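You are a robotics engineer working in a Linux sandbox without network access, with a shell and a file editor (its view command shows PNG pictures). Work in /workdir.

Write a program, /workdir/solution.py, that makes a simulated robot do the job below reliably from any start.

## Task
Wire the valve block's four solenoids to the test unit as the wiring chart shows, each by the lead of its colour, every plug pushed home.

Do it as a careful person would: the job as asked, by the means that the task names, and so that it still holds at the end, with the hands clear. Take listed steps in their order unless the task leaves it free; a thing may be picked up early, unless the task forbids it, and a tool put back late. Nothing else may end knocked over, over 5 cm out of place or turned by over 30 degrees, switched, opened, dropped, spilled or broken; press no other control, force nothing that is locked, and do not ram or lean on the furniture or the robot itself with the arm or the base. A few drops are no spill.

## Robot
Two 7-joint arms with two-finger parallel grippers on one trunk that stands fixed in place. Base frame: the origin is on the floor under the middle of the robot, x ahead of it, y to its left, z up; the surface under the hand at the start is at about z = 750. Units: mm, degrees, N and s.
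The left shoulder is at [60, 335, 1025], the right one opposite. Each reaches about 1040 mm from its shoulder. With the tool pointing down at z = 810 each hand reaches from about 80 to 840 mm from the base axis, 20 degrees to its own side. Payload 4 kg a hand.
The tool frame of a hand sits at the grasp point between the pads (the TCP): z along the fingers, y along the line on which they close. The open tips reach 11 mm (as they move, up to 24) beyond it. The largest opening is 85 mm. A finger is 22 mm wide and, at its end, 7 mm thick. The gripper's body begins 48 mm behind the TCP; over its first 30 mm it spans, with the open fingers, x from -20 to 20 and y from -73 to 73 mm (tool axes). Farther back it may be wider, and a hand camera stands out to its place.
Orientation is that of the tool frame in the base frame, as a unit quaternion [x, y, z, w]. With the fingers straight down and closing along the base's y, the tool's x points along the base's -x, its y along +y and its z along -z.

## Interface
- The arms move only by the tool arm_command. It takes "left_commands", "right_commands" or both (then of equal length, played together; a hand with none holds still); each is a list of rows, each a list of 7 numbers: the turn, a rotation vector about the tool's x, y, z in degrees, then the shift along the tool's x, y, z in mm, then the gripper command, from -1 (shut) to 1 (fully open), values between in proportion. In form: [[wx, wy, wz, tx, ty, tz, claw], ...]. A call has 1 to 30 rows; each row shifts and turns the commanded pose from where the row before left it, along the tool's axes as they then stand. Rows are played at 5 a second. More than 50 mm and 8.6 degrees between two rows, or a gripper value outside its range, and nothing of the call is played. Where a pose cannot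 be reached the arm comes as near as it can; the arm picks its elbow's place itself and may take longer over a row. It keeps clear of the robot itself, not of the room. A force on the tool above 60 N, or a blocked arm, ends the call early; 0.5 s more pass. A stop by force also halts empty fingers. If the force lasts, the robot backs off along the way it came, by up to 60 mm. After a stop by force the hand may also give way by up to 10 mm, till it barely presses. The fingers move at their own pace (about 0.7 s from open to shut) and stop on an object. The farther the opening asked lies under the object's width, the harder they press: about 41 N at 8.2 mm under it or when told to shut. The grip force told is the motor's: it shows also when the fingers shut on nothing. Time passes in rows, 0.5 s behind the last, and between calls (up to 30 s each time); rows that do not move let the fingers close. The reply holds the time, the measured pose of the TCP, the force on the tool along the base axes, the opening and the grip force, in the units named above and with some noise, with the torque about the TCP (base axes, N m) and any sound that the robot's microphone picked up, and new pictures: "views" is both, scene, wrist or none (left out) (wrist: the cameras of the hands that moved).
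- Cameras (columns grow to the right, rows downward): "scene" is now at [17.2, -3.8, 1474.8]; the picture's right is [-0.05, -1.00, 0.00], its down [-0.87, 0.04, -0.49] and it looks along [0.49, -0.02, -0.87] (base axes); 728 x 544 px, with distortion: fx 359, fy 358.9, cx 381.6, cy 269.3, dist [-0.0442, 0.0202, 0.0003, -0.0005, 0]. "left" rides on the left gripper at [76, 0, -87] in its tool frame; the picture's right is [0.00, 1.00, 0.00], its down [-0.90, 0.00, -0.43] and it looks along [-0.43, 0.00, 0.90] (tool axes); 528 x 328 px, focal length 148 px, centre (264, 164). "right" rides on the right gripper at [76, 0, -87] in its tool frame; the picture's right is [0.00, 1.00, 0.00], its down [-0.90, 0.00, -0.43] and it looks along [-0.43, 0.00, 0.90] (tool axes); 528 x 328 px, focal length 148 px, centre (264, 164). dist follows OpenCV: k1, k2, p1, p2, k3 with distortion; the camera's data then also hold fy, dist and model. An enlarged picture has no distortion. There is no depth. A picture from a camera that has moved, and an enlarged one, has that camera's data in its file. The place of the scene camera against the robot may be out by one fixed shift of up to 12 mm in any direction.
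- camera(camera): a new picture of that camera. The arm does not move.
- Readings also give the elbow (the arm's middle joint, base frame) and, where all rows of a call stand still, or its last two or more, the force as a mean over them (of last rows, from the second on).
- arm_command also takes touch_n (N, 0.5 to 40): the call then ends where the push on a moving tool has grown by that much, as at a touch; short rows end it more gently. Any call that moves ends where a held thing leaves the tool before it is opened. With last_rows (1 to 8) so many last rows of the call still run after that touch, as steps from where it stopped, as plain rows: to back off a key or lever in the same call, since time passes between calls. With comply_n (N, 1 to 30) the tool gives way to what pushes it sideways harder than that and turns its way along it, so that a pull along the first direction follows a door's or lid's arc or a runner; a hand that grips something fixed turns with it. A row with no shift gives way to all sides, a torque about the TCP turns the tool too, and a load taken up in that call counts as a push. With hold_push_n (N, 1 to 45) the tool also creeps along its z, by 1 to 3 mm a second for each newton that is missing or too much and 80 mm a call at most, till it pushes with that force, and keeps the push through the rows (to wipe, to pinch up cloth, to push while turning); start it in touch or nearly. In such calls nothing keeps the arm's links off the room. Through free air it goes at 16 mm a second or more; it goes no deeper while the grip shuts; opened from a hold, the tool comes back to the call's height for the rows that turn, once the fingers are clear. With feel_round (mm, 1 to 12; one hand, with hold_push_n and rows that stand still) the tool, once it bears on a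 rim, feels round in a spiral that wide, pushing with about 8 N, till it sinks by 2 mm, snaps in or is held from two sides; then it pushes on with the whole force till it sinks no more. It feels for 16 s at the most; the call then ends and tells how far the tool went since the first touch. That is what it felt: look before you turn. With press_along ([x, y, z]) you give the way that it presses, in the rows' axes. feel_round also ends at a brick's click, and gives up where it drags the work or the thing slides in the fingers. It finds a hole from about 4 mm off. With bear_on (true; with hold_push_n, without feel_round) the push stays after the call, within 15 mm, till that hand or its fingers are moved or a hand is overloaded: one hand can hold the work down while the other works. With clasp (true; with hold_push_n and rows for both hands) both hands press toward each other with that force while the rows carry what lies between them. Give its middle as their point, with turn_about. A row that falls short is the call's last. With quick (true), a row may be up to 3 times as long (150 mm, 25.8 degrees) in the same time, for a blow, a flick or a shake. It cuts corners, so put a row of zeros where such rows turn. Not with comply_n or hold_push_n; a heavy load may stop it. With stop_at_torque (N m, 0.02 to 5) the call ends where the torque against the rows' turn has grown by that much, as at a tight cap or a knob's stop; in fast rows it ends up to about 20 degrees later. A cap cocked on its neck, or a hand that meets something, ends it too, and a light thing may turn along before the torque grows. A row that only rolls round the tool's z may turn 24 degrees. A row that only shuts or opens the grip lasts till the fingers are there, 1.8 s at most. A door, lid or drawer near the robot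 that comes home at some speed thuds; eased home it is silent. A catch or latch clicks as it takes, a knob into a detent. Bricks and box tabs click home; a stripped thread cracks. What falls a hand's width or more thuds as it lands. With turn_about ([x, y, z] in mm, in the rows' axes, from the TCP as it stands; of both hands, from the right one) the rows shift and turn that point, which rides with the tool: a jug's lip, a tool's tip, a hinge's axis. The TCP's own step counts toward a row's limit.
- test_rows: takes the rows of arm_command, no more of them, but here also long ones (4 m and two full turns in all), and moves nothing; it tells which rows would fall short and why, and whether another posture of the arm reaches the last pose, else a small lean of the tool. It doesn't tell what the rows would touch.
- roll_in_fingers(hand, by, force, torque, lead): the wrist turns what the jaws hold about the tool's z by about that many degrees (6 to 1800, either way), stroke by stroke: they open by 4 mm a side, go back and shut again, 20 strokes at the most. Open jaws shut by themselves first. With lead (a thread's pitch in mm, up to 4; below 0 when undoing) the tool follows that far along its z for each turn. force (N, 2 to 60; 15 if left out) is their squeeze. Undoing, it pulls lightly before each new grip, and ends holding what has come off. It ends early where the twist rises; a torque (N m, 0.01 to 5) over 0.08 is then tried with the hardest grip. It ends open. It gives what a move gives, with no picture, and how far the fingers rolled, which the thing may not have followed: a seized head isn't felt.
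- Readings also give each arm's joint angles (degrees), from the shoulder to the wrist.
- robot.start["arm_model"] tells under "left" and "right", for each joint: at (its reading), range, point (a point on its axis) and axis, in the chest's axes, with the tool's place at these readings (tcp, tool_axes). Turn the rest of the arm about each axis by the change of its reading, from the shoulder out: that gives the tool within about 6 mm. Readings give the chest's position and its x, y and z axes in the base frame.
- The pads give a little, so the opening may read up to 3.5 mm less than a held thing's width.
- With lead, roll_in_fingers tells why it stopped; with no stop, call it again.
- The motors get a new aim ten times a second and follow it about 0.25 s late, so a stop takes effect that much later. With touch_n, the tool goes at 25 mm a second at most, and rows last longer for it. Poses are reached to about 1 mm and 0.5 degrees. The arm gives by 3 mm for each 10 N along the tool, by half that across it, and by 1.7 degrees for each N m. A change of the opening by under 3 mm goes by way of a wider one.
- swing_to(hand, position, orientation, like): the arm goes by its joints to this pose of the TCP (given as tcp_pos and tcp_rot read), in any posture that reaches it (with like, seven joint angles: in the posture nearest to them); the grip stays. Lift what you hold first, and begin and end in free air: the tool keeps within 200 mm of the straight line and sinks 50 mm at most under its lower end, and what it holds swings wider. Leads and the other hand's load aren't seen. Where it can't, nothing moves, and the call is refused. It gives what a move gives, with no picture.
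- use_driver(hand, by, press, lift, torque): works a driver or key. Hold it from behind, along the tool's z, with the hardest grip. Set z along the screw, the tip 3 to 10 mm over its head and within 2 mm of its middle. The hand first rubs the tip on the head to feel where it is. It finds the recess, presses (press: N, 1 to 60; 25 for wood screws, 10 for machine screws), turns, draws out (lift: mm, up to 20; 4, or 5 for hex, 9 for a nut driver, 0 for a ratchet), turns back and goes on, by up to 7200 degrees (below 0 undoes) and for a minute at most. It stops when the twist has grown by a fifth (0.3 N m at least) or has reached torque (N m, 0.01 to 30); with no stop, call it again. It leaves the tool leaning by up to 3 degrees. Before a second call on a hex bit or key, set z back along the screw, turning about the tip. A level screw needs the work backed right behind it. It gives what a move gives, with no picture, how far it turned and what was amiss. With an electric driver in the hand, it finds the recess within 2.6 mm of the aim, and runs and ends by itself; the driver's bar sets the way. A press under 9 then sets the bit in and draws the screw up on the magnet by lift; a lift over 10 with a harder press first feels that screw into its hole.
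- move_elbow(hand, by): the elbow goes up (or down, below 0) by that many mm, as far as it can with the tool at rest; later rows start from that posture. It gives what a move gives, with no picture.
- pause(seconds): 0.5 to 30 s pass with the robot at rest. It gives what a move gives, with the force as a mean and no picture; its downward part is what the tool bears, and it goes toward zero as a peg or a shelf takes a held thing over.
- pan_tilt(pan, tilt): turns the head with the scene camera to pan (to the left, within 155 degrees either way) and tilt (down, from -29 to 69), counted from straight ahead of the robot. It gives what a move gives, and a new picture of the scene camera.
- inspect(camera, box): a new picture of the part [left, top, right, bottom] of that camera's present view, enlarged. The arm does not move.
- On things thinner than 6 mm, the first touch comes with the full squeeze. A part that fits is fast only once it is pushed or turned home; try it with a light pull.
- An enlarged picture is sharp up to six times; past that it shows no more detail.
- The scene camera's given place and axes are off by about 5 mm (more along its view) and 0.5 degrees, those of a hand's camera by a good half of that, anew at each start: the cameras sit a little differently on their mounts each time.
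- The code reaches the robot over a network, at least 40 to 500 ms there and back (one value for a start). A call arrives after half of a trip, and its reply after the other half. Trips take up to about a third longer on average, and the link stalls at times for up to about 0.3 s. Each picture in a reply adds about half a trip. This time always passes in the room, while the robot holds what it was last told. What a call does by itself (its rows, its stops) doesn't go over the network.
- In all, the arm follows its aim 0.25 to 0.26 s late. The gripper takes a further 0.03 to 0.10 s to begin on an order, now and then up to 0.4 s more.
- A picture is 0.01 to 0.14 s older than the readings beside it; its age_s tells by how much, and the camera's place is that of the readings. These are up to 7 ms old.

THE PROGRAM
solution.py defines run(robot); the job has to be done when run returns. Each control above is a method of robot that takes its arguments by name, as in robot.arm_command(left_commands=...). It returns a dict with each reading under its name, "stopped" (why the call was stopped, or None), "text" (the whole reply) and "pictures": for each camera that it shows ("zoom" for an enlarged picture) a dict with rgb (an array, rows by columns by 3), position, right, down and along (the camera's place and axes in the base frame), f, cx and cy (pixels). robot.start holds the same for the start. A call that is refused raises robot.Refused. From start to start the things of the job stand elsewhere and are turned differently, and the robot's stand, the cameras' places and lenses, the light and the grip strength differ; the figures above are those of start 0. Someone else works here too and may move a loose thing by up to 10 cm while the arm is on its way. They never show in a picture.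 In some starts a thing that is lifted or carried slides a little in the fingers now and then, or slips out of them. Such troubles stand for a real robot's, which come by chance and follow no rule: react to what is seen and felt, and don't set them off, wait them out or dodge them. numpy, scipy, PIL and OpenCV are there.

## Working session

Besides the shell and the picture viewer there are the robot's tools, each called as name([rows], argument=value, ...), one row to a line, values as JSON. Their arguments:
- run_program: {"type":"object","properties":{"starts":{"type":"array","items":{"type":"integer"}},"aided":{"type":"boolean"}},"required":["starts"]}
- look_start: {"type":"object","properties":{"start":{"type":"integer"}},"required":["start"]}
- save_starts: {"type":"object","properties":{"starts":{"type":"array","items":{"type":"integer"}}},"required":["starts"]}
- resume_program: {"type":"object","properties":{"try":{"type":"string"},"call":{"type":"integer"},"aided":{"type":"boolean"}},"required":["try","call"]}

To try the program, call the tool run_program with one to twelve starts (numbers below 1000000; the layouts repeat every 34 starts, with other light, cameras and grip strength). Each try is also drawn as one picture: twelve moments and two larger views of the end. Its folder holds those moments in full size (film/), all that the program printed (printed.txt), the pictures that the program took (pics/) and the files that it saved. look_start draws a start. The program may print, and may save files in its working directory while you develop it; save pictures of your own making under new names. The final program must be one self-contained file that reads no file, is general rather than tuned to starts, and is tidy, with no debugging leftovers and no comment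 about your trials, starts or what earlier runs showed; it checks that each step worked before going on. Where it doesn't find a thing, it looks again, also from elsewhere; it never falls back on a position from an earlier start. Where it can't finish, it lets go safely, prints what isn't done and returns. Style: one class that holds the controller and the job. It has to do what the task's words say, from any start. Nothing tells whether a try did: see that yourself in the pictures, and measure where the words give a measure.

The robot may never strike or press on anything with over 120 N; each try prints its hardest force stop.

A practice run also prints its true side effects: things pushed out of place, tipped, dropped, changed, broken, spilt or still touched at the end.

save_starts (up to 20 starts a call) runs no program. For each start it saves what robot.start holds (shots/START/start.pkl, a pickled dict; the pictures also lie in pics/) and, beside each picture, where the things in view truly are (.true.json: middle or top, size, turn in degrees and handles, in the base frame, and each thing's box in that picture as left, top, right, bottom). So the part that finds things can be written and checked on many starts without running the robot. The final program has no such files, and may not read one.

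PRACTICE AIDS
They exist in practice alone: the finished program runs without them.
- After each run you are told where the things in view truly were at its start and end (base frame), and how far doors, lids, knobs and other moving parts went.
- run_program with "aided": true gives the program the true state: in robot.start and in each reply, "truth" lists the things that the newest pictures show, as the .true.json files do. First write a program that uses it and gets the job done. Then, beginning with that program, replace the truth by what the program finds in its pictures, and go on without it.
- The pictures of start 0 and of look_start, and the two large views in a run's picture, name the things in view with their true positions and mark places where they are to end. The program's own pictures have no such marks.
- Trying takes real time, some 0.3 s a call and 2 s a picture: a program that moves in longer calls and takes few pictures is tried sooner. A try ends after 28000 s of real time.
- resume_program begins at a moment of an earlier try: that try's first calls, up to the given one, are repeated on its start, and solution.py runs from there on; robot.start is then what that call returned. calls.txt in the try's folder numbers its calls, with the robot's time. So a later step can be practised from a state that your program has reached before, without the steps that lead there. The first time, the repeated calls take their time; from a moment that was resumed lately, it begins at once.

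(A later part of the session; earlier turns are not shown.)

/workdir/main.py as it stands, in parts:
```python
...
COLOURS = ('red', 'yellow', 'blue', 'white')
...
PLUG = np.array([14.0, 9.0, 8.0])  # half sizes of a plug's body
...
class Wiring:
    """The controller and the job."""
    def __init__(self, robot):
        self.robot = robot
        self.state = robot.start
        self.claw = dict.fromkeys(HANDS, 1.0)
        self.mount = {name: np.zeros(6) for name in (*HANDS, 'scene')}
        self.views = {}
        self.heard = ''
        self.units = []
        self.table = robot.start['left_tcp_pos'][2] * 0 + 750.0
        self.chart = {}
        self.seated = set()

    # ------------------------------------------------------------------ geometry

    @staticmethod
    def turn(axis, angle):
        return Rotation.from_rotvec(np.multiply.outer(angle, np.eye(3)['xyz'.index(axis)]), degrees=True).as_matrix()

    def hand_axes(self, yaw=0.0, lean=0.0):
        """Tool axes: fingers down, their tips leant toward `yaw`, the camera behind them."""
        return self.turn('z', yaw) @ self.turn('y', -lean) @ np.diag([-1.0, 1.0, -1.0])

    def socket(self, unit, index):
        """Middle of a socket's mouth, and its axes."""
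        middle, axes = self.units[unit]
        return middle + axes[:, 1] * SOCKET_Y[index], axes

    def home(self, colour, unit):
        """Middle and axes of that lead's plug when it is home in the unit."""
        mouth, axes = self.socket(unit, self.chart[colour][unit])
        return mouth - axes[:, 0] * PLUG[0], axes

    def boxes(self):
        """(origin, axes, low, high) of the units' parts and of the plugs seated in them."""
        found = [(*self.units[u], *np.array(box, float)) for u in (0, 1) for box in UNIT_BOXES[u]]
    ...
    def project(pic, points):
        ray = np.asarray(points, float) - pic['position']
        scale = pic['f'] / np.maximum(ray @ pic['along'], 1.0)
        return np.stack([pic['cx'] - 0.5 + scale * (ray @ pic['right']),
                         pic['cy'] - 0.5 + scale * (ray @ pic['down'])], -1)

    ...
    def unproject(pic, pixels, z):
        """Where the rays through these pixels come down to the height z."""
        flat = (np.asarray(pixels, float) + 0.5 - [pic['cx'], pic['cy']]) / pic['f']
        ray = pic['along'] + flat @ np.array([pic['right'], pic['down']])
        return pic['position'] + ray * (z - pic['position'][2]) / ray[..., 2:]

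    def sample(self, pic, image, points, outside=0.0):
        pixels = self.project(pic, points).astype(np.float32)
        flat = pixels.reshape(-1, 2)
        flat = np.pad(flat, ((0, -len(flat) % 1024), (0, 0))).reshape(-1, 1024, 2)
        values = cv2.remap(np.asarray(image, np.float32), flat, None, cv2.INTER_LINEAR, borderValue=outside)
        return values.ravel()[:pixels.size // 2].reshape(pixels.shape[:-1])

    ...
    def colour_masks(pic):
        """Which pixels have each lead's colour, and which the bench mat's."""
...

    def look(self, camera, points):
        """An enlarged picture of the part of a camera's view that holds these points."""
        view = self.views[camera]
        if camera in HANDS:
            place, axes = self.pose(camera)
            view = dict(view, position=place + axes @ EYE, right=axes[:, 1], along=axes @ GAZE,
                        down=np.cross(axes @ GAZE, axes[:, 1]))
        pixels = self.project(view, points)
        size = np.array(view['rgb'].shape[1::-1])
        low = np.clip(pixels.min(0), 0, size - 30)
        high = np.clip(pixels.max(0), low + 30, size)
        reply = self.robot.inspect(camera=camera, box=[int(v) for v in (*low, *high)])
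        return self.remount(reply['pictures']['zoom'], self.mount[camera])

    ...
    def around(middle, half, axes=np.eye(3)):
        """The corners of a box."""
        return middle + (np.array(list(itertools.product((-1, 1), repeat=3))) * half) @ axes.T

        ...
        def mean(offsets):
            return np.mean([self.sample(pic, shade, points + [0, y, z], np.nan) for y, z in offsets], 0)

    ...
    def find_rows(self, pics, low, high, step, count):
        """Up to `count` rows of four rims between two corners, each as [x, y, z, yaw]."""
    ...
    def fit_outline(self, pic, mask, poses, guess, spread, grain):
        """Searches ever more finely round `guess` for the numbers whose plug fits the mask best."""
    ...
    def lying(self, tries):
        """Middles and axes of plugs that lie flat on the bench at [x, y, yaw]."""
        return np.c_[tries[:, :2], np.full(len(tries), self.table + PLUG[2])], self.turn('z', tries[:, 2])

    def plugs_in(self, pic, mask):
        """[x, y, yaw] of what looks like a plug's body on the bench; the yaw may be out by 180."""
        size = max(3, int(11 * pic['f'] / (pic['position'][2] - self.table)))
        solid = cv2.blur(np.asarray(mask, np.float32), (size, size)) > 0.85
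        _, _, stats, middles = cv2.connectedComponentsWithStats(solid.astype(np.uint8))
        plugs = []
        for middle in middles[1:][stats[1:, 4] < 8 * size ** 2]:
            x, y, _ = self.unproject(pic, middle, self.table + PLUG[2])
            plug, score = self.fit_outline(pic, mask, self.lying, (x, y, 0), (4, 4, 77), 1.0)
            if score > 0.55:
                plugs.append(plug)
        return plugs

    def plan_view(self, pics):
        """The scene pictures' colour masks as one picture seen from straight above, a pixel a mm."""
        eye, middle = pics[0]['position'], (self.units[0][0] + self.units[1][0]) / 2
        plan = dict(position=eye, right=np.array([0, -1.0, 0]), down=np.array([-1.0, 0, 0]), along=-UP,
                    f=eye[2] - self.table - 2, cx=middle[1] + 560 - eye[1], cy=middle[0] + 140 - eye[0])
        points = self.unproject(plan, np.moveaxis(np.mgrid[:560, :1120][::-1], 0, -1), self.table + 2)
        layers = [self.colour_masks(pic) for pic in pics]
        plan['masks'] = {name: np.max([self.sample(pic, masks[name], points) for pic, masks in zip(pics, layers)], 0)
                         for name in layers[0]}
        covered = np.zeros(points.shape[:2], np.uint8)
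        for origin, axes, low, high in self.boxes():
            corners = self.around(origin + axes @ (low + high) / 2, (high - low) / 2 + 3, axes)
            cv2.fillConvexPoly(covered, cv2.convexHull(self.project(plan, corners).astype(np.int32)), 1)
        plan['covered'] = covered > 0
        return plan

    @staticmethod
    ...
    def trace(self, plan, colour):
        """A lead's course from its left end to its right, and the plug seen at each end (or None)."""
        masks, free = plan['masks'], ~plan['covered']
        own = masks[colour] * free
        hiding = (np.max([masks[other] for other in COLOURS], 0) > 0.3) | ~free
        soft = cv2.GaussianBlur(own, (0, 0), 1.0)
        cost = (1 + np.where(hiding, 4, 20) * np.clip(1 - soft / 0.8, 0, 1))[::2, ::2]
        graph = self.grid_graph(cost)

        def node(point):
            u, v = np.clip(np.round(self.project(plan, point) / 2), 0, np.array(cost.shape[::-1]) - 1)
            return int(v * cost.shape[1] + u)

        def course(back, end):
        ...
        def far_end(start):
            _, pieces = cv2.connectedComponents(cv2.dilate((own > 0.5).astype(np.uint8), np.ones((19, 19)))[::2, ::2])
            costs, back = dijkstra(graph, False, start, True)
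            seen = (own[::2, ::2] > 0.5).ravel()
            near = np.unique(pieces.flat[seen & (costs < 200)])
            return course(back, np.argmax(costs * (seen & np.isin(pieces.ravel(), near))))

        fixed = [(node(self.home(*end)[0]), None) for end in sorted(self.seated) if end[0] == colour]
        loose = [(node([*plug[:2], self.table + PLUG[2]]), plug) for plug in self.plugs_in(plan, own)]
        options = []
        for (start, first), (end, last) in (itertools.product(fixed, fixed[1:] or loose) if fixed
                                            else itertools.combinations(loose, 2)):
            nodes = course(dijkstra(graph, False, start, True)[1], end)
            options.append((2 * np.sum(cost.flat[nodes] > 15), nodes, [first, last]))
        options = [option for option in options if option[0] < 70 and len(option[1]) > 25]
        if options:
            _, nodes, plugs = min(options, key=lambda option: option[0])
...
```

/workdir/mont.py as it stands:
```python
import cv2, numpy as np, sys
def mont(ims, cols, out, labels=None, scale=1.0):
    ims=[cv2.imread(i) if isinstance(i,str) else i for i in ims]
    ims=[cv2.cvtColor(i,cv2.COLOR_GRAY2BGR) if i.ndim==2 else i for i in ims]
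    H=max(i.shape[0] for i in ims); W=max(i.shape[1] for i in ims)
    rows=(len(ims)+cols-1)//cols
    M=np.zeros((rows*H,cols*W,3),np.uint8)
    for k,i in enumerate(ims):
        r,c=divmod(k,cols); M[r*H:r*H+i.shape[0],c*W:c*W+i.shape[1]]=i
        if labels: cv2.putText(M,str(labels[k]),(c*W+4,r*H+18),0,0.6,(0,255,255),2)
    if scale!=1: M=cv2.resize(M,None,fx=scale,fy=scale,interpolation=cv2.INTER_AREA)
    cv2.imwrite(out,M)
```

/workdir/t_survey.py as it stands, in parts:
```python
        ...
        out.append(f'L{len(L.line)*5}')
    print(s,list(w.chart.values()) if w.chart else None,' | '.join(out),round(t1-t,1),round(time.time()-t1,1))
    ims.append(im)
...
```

View /workdir/v/b.png

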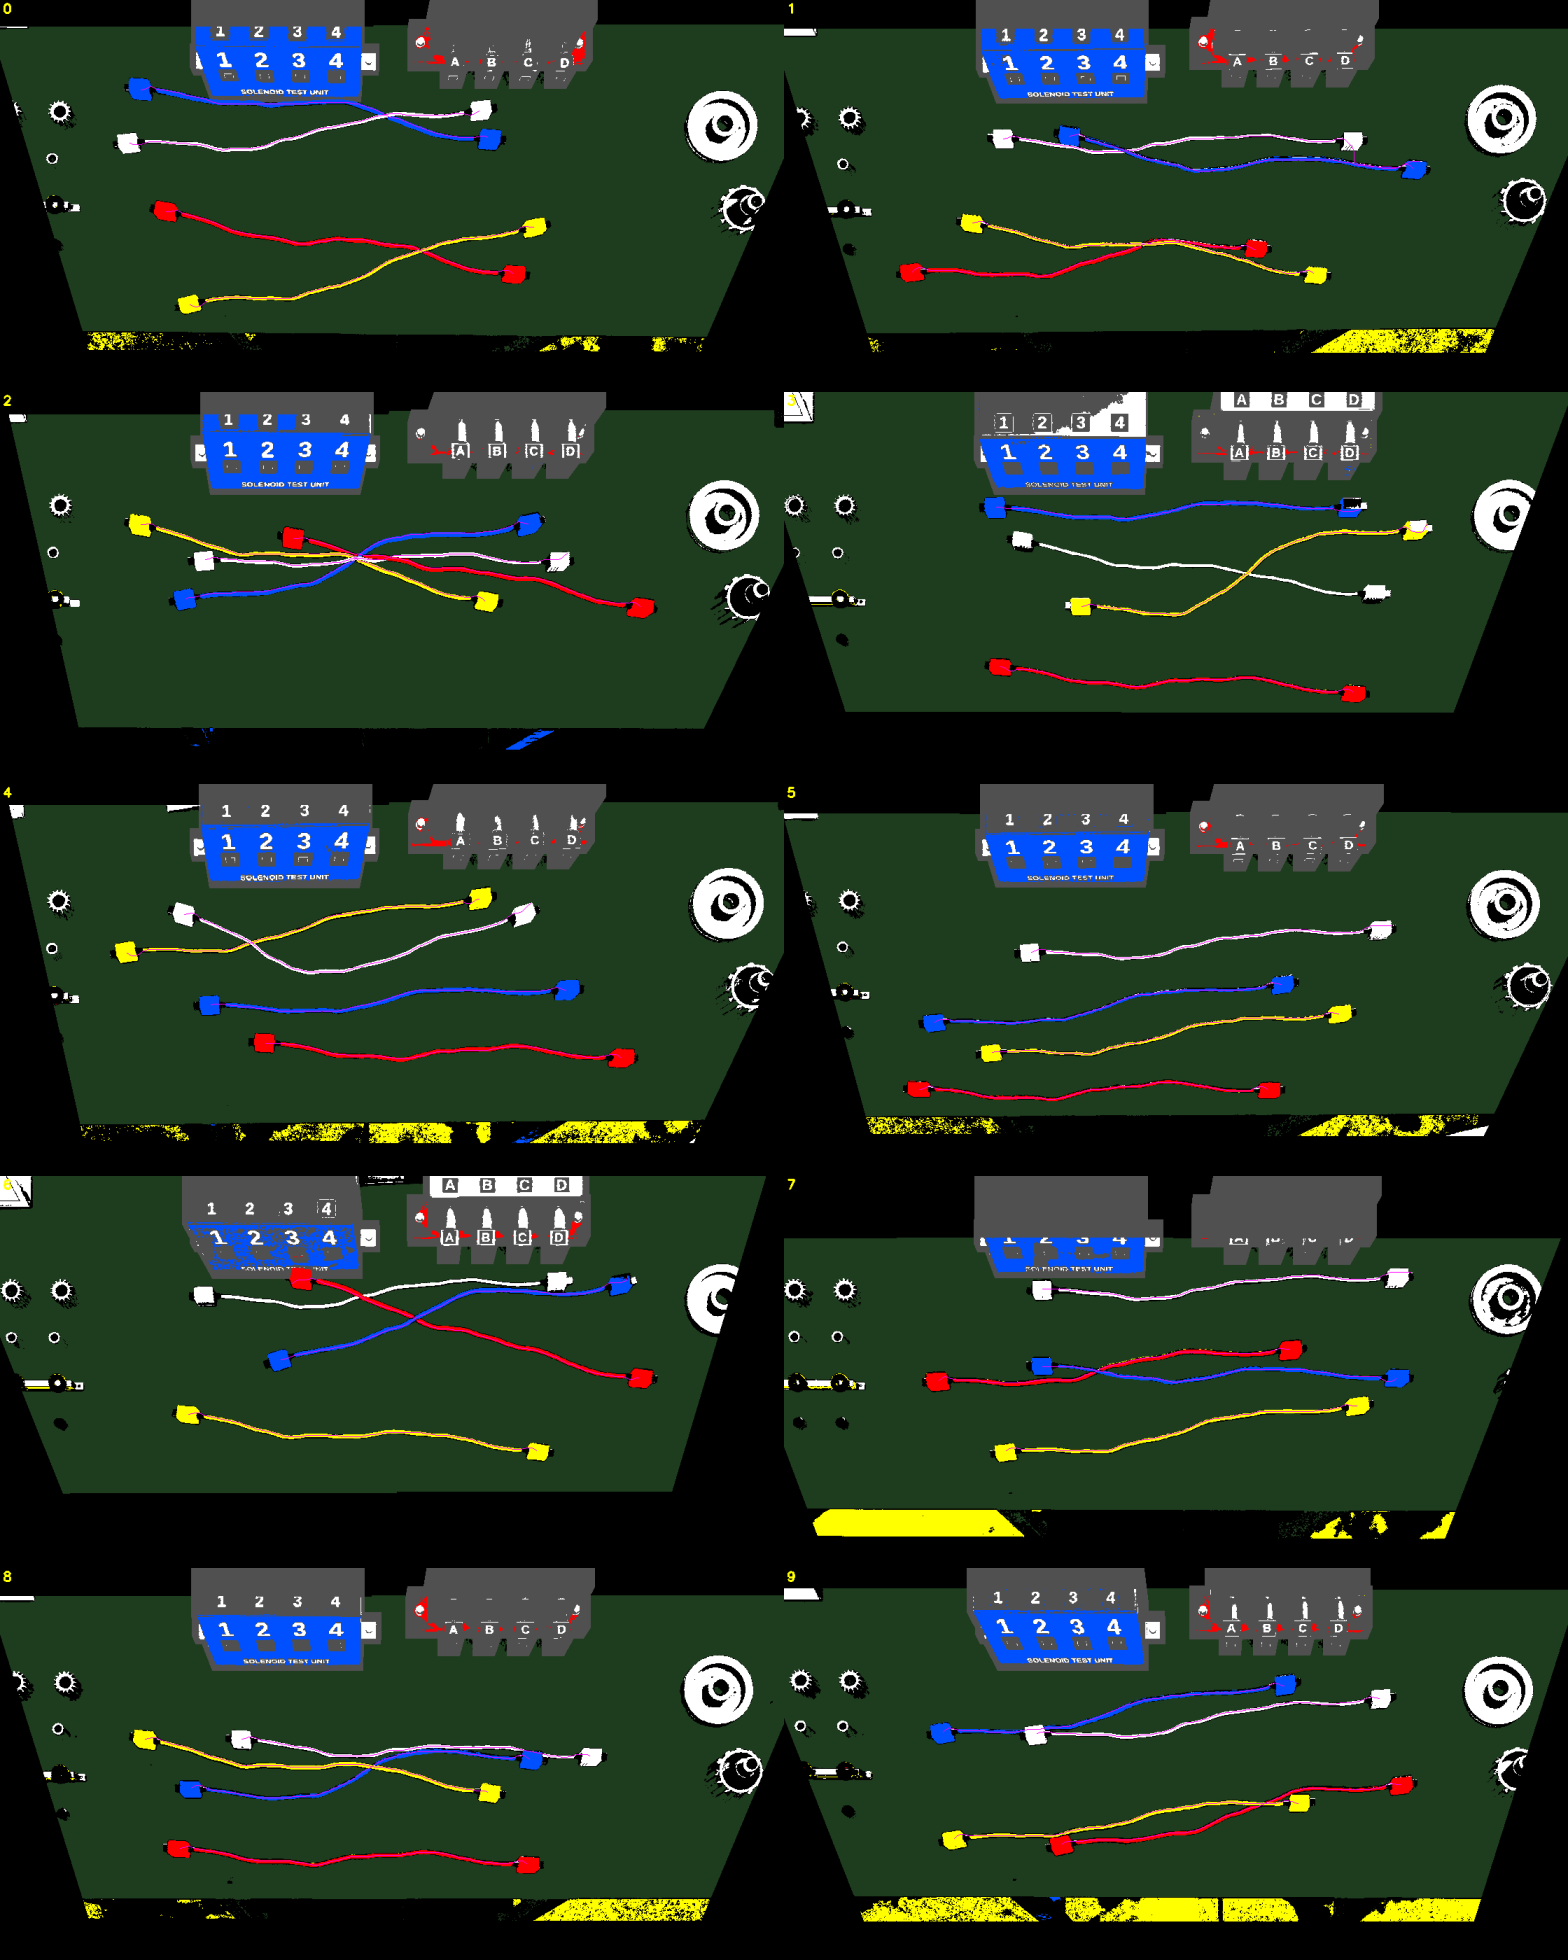

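```bash
cd /workdir && cat > t_crop.py <<'E'
import pickle, json, numpy as np, cv2
from types import SimpleNamespace
from main import *
from mont import mont
def load(p): return pickle.load(open(p,'rb'))
ims=[];lab=[]
for s,c,side in ((1,'white','R'),(2,'white','R'),(3,'white','R'),(3,'white','L'),(3,'blue','R'),(3,'yellow','R'),(6,'white','R'),(6,'white','L'),(6,'blue','R'),(7,'white','R')):
    w=Wiring(SimpleNamespace(start=load(f'shots/{s}/start.pkl')))
    pic=load(f'runs/005_start{s}/bench{side}.pkl')
    T=sorted([t for t in json.load(open(f'shots/{s}/pics/000_scene.true.json'))['things'] if c+' plug' in t['name']],key=lambda t:t['centre'][1])[side=='L']
    u,v=w.project(pic,T['centre']).astype(int)
    m=w.colour_masks(pic)
    crop=lambda im: cv2.resize(im[v-45:v+35,u-50:u+50],None,fx=3,fy=3,interpolation=cv2.INTER_NEAREST)
    im=np.zeros(pic['rgb'].shape,np.uint8); im[m['mat']]=(30,60,30)
    for k,bgr in zip(COLOURS,((0,0,255),(0,255,255),(255,80,0),(255,255,255))): im[m[k]]=bgr
    ims.append(np.vstack([crop(pic['rgb'][...,::-1]),crop(im)])); lab.append(s)
mont(ims,5,'v/b.png',lab)
E
python3 t_crop.py
```

```text
(no output)
```

View /workdir/v/b.png

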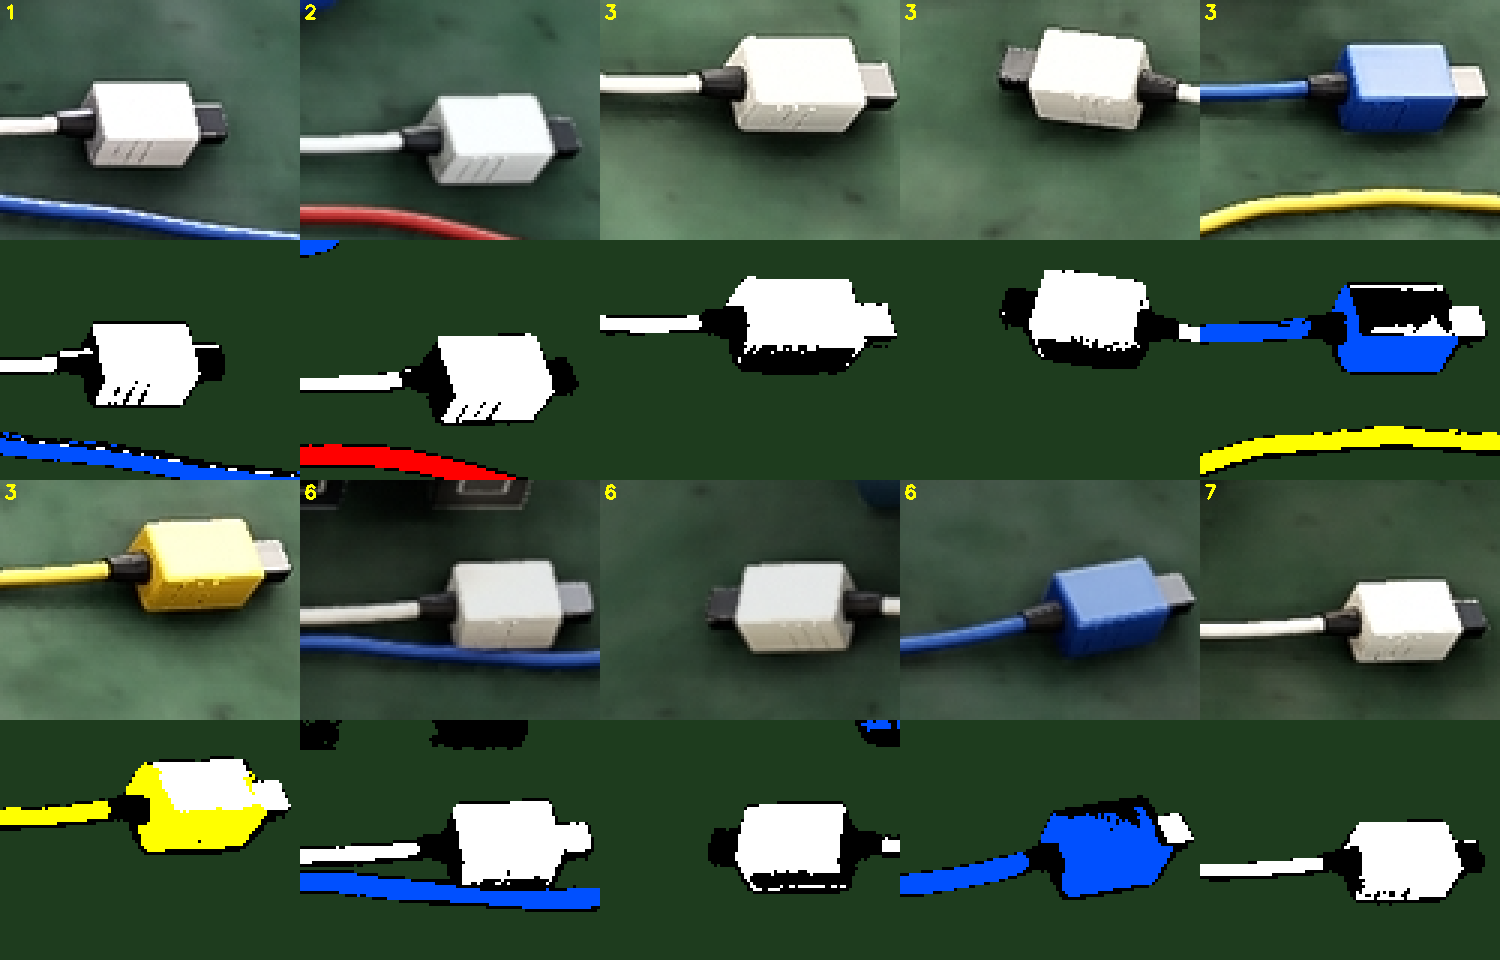

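```bash
cd /workdir && python3 - <<'E'
s=open('main.py').read()
a=s.index("    @staticmethod\n    def colour_masks"); b=s.index("    def look(self")
s=s[:a]+'''    @staticmethod
    def colour_masks(pic):
        """Which pixels have each lead's colour, and which the bench mat's. Glare counts as white."""
        hue, sat, val = cv2.split(cv2.cvtColor(pic['rgb'].astype(np.float32) / 255, cv2.COLOR_RGB2HSV))
        masks = {'red': ((hue < 15) | (hue > 340)) & (sat > 0.3) & (val > 0.12),
                 'yellow': (hue > 38) & (hue < 72) & (sat > 0.35) & (val > 0.3),
                 'blue': (hue > 203) & (hue < 245) & (sat > 0.3) & (val > 0.15),
                 'mat': (hue > 80) & (hue < 185) & (sat > 0.1)}
        level = np.median(val[masks['mat']]) if masks['mat'].any() else 0.3
        masks['white'] = ~np.any(list(masks.values()), 0) & (sat < 0.4) & (val > min(0.65, 1.15 * level + 0.08))
        return masks

'''+s[b:]
a=s.index("    def plugs_in"); b=s.index("    def plan_view")
s=s[:a]+'''    def plugs_in(self, pic, masks, colour):
        """[x, y, yaw] of what looks like a plug's body on the bench; the yaw may be out by 180."""
        size = (max(3, int(11 * pic['f'] / (pic['position'][2] - self.table))),) * 2
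        body = np.maximum(masks[colour], masks['white']).astype(np.float32)
        tints = {name: cv2.blur(masks[name].astype(np.float32), size) for name in COLOURS[:3]}
        count, pieces, stats, middles = cv2.connectedComponentsWithStats((cv2.blur(body, size) > 0.85).astype(np.uint8))
        plugs = []
        for k in range(1, count):
            tinted = [name for name, tint in tints.items() if tint[pieces == k].mean() > 0.08] or ['white']
            if colour in tinted and stats[k, 4] < 8 * size[0] ** 2:
                x, y, _ = self.unproject(pic, middles[k], self.table + PLUG[2])
                plug, score = self.fit_outline(pic, body, self.lying, (x, y, 0), (4, 4, 77), 1.0)
                self.scores.append(round(score,2))
                if score > 0.45:
                    plugs.append(plug)
        return plugs

'''+s[b:]
a=s.index("        plan['masks'] = {name"); b=s.index("        covered = np.zeros")
s=s[:a]+'''        masks = {name: np.max([self.sample(pic, masks[name], points) for pic, masks in zip(pics, layers)], 0)
                 for name in layers[0]}
        mat = cv2.erode((masks['mat'] > 0.5).astype(np.uint8), np.ones((15, 15)))
        bench = cv2.fillConvexPoly(np.zeros_like(mat), cv2.convexHull(cv2.findNonZero(mat)), 1)
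'''+s[b:]
s=s.replace("""        plan['covered'] = covered > 0
        return plan
""","""        bench = cv2.dilate(bench, np.ones((17, 17))) > covered
        return dict(plan, covered=covered > 0, masks={name: mask * bench for name, mask in masks.items()})
""")
s=s.replace("""        masks, free = plan['masks'], ~plan['covered']
        own = masks[colour] * free
        hiding = (np.max([masks[other] for other in COLOURS], 0) > 0.3) | ~free
""","""        masks, own = plan['masks'], plan['masks'][colour]
        hiding = (np.max([masks[other] for other in COLOURS], 0) > 0.3) | plan['covered']
""")
s=s.replace("self.plugs_in(plan, own)","self.plugs_in(plan, masks, colour)")
s=s.replace("        self.seated = set()\n","        self.seated = set()\n        self.scores = []\n")
open('main.py','w').write(s)
s=open('t_survey.py').read()
s=s.replace("round(t1-t,1),round(time.time()-t1,1))","[float(v) for v in sorted(w.scores)])").replace("list(w.chart.values()) if w.chart else None","list(w.chart.values())==[(0, 1), (1, 3), (2, 0), (3, 2)]")
open('t_survey.py','w').write(s)
E
python3 t_survey.py
```

```text
0 True r 4,-6,-0 | r -2,-13,-1 | L515 | y 2,-6,-0 | y -1,-13,0 | L520 | b 5,-8,1 | b 0,-13,-1 | L515 | w 5,-8,-1 | w 1,-13,-2 | L515 [0.13, 0.14, 0.18, 0.24, 0.29, 0.68, 0.74, 0.77, 0.77, 0.77, 0.78, 0.78, 0.78]
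1 True r -1,-2,1 | r 4,0,1 | L510 | y -1,-2,-0 | y 4,1,2 | L510 | b none | b 5,2,-0 | L525 | w -0,-0,2 | w 5,2,1 | L510 [0.1, 0.1, 0.12, 0.13, 0.15, 0.15, 0.27, 0.4, 0.58, 0.68, 0.72, 0.73, 0.76, 0.78, 0.78]
2 True r -0,-4,-1 | r -3,-12,0 | L515 | y 1,-1,-1 | y -1,-9,1 | L515 | b -1,-2,0 | b 0,-11,0 | L515 | w -0,-3,1 | w -0,-11,1 | L515 [0.08, 0.11, 0.11, 0.13, 0.13, 0.13, 0.16, 0.19, 0.2, 0.53, 0.55, 0.64, 0.76, 0.78, 0.83, 0.84, 0.88]
3 True r 15,-6,-0 | r 12,-12,-2 | L515 | y 15,-7,2 | y 16,-17,-1 | L525 | b 17,-8,2 | b 16,-15,-0 | L520 | w 18,-7,-1 | w none | L615 [0.13, 0.13, 0.13, 0.16, 0.2, 0.27, 0.4, 0.56, 0.65, 0.7, 0.77, 0.79, 0.8, 0.8]
4 True r 11,0,-0 | r 15,-11,0 | L520 | y 13,5,2 | y 19,-6,-1 | L525 | b 13,3,1 | b 17,-10,-1 | L520 | w 16,4,0 | w 20,-8,2 | L525 [0.06, 0.09, 0.11, 0.14, 0.21, 0.22, 0.58, 0.63, 0.64, 0.69, 0.73, 0.82, 0.87, 0.88]
5 True r -10,-1,-0 | r -8,-1,-2 | L510 | y -10,-2,2 | y -8,-1,-0 | L510 | b -10,-1,-0 | b -8,-1,2 | L510 | w -10,-0,2 | w -7,-2,1 | L510 [0.13, 0.15, 0.68, 0.69, 0.73, 0.73, 0.76, 0.76, 0.78, 0.79]
6 True r none | r 2,-15,2 | L530 | y 4,-10,-0 | y 2,-13,0 | L510 | b 3,-12,1 | b 4,-16,1 | L510 | w 4,-11,-0 | w 4,-15,3 | L515 [0.11, 0.12, 0.14, 0.15, 0.2, 0.22, 0.28, 0.28, 0.61, 0.64, 0.7, 0.71, 0.75, 0.78, 0.88]
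7 True r -2,-5,-1 | r -3,-11,1 | L515 | y -3,-6,-1 | y -4,-12,0 | L515 | b -2,-6,1 | b -3,-14,-0 | L520 | w -1,-8,-1 | w -1,-14,0 | L515 [0.11, 0.19, 0.19, 0.69, 0.72, 0.75, 0.77, 0.77, 0.79, 0.81, 0.82]
8 True r 5,1,-1 | r 5,2,2 | L510 | y 4,1,-2 | y 5,2,1 | L510 | b 4,1,1 | b 4,2,2 | L510 | w 4,1,-0 | w 5,2,-1 | L510 [0.1, 0.15, 0.15, 0.16, 0.16, 0.18, 0.2, 0.66, 0.67, 0.68, 0.72, 0.76, 0.77, 0.78, 0.81]
9 True r -2,-2,0 | r -5,2,1 | L505 | y -2,-4,-1 | y -4,1,-1 | L505 | b -4,-5,2 | b -7,0,0 | L505 | w -5,-4,0 | w -7,2,-2 | L500 [0.14, 0.18, 0.19, 0.2, 0.34, 0.7, 0.72, 0.74, 0.75, 0.77, 0.77, 0.78, 0.81]
```

```bash
cd /workdir && cat > t_dbg.py <<'E'
import pickle, json, numpy as np, cv2
from types import SimpleNamespace
from main import *
from mont import mont
def load(p): return pickle.load(open(p,'rb'))
ims=[]
for s,c,side,off in ((1,'blue','L',(1,1)),(3,'white','R',(16,-15)),(2,'white','R',(0,-11)),(2,'red','L',(0,-4))):
    D=f'runs/005_start{s}/'
    w=Wiring(SimpleNamespace(start=load(f'shots/{s}/start.pkl')))
    pics=[load(D+'benchL.pkl'),load(D+'benchR.pkl')]
    rows=sorted(w.find_rows(pics,(420,-480),(700,380),1.0,2),key=lambda r:-r[1])
    w.units=[(r[:3],w.turn('z',r[3])) for r in rows]
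    plan=w.plan_view(pics)
    T=sorted([t for t in json.load(open(f'shots/{s}/pics/000_scene.true.json'))['things'] if c+' plug' in t['name']],key=lambda t:t['centre'][1])[side=='L']
    body=np.maximum(plan['masks'][c],plan['masks']['white'])
    g=np.r_[np.add(T['centre'][:2],off),T['yaw']+90]
    a,sa=w.fit_outline(plan,body,w.lying,g,(3,3,10),1.0); b,sb=w.fit_outline(plan,body,w.lying,[g[0],g[1],0],(4,4,77),1.0)
    print(s,g,a.round(1),sa,b.round(1),sb)
    u,v=w.project(plan,[*g[:2],758]).astype(int)
    im=cv2.cvtColor(cv2.resize((body[v-30:v+30,u-40:u+40]*200).astype(np.uint8),None,fx=5,fy=5,interpolation=cv2.INTER_NEAREST),cv2.COLOR_GRAY2BGR)
    for p,col in ((a,(0,255,0)),(b,(0,0,255))):
        m,ax=w.lying(p[None]); q=(w.project(plan,w.around(m[0],PLUG,ax[0]))-[u-40,v-30]+.5)*5
        cv2.polylines(im,[cv2.convexHull(q.astype(np.int32))],True,col)
    ims.append(im)
mont(ims,4,'v/b.png')
E
python3 t_dbg.py
```

```text
1 [479.  94.  80.] [477.1  93.7  82.1] 0.3834102373067753 [477.7  93.6  82.1] 0.4095513193648511
3 [ 402. -351.  269.] [ 401.5 -351.5  271.5] 0.3930053458948578 [ 401.2 -351.3  -87.6] 0.4206521147557286
2 [ 480. -402.  -89.] [ 479.7 -401.9  -87.9] 0.5459732135781042 [ 479.6 -401.5  -86. ] 0.5768286557272441
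2 [513. -25.  82.] [512.7 -25.3  81.3] 0.8400172908217982 [512.7 -25.3  81.1] 0.839795404981978
```

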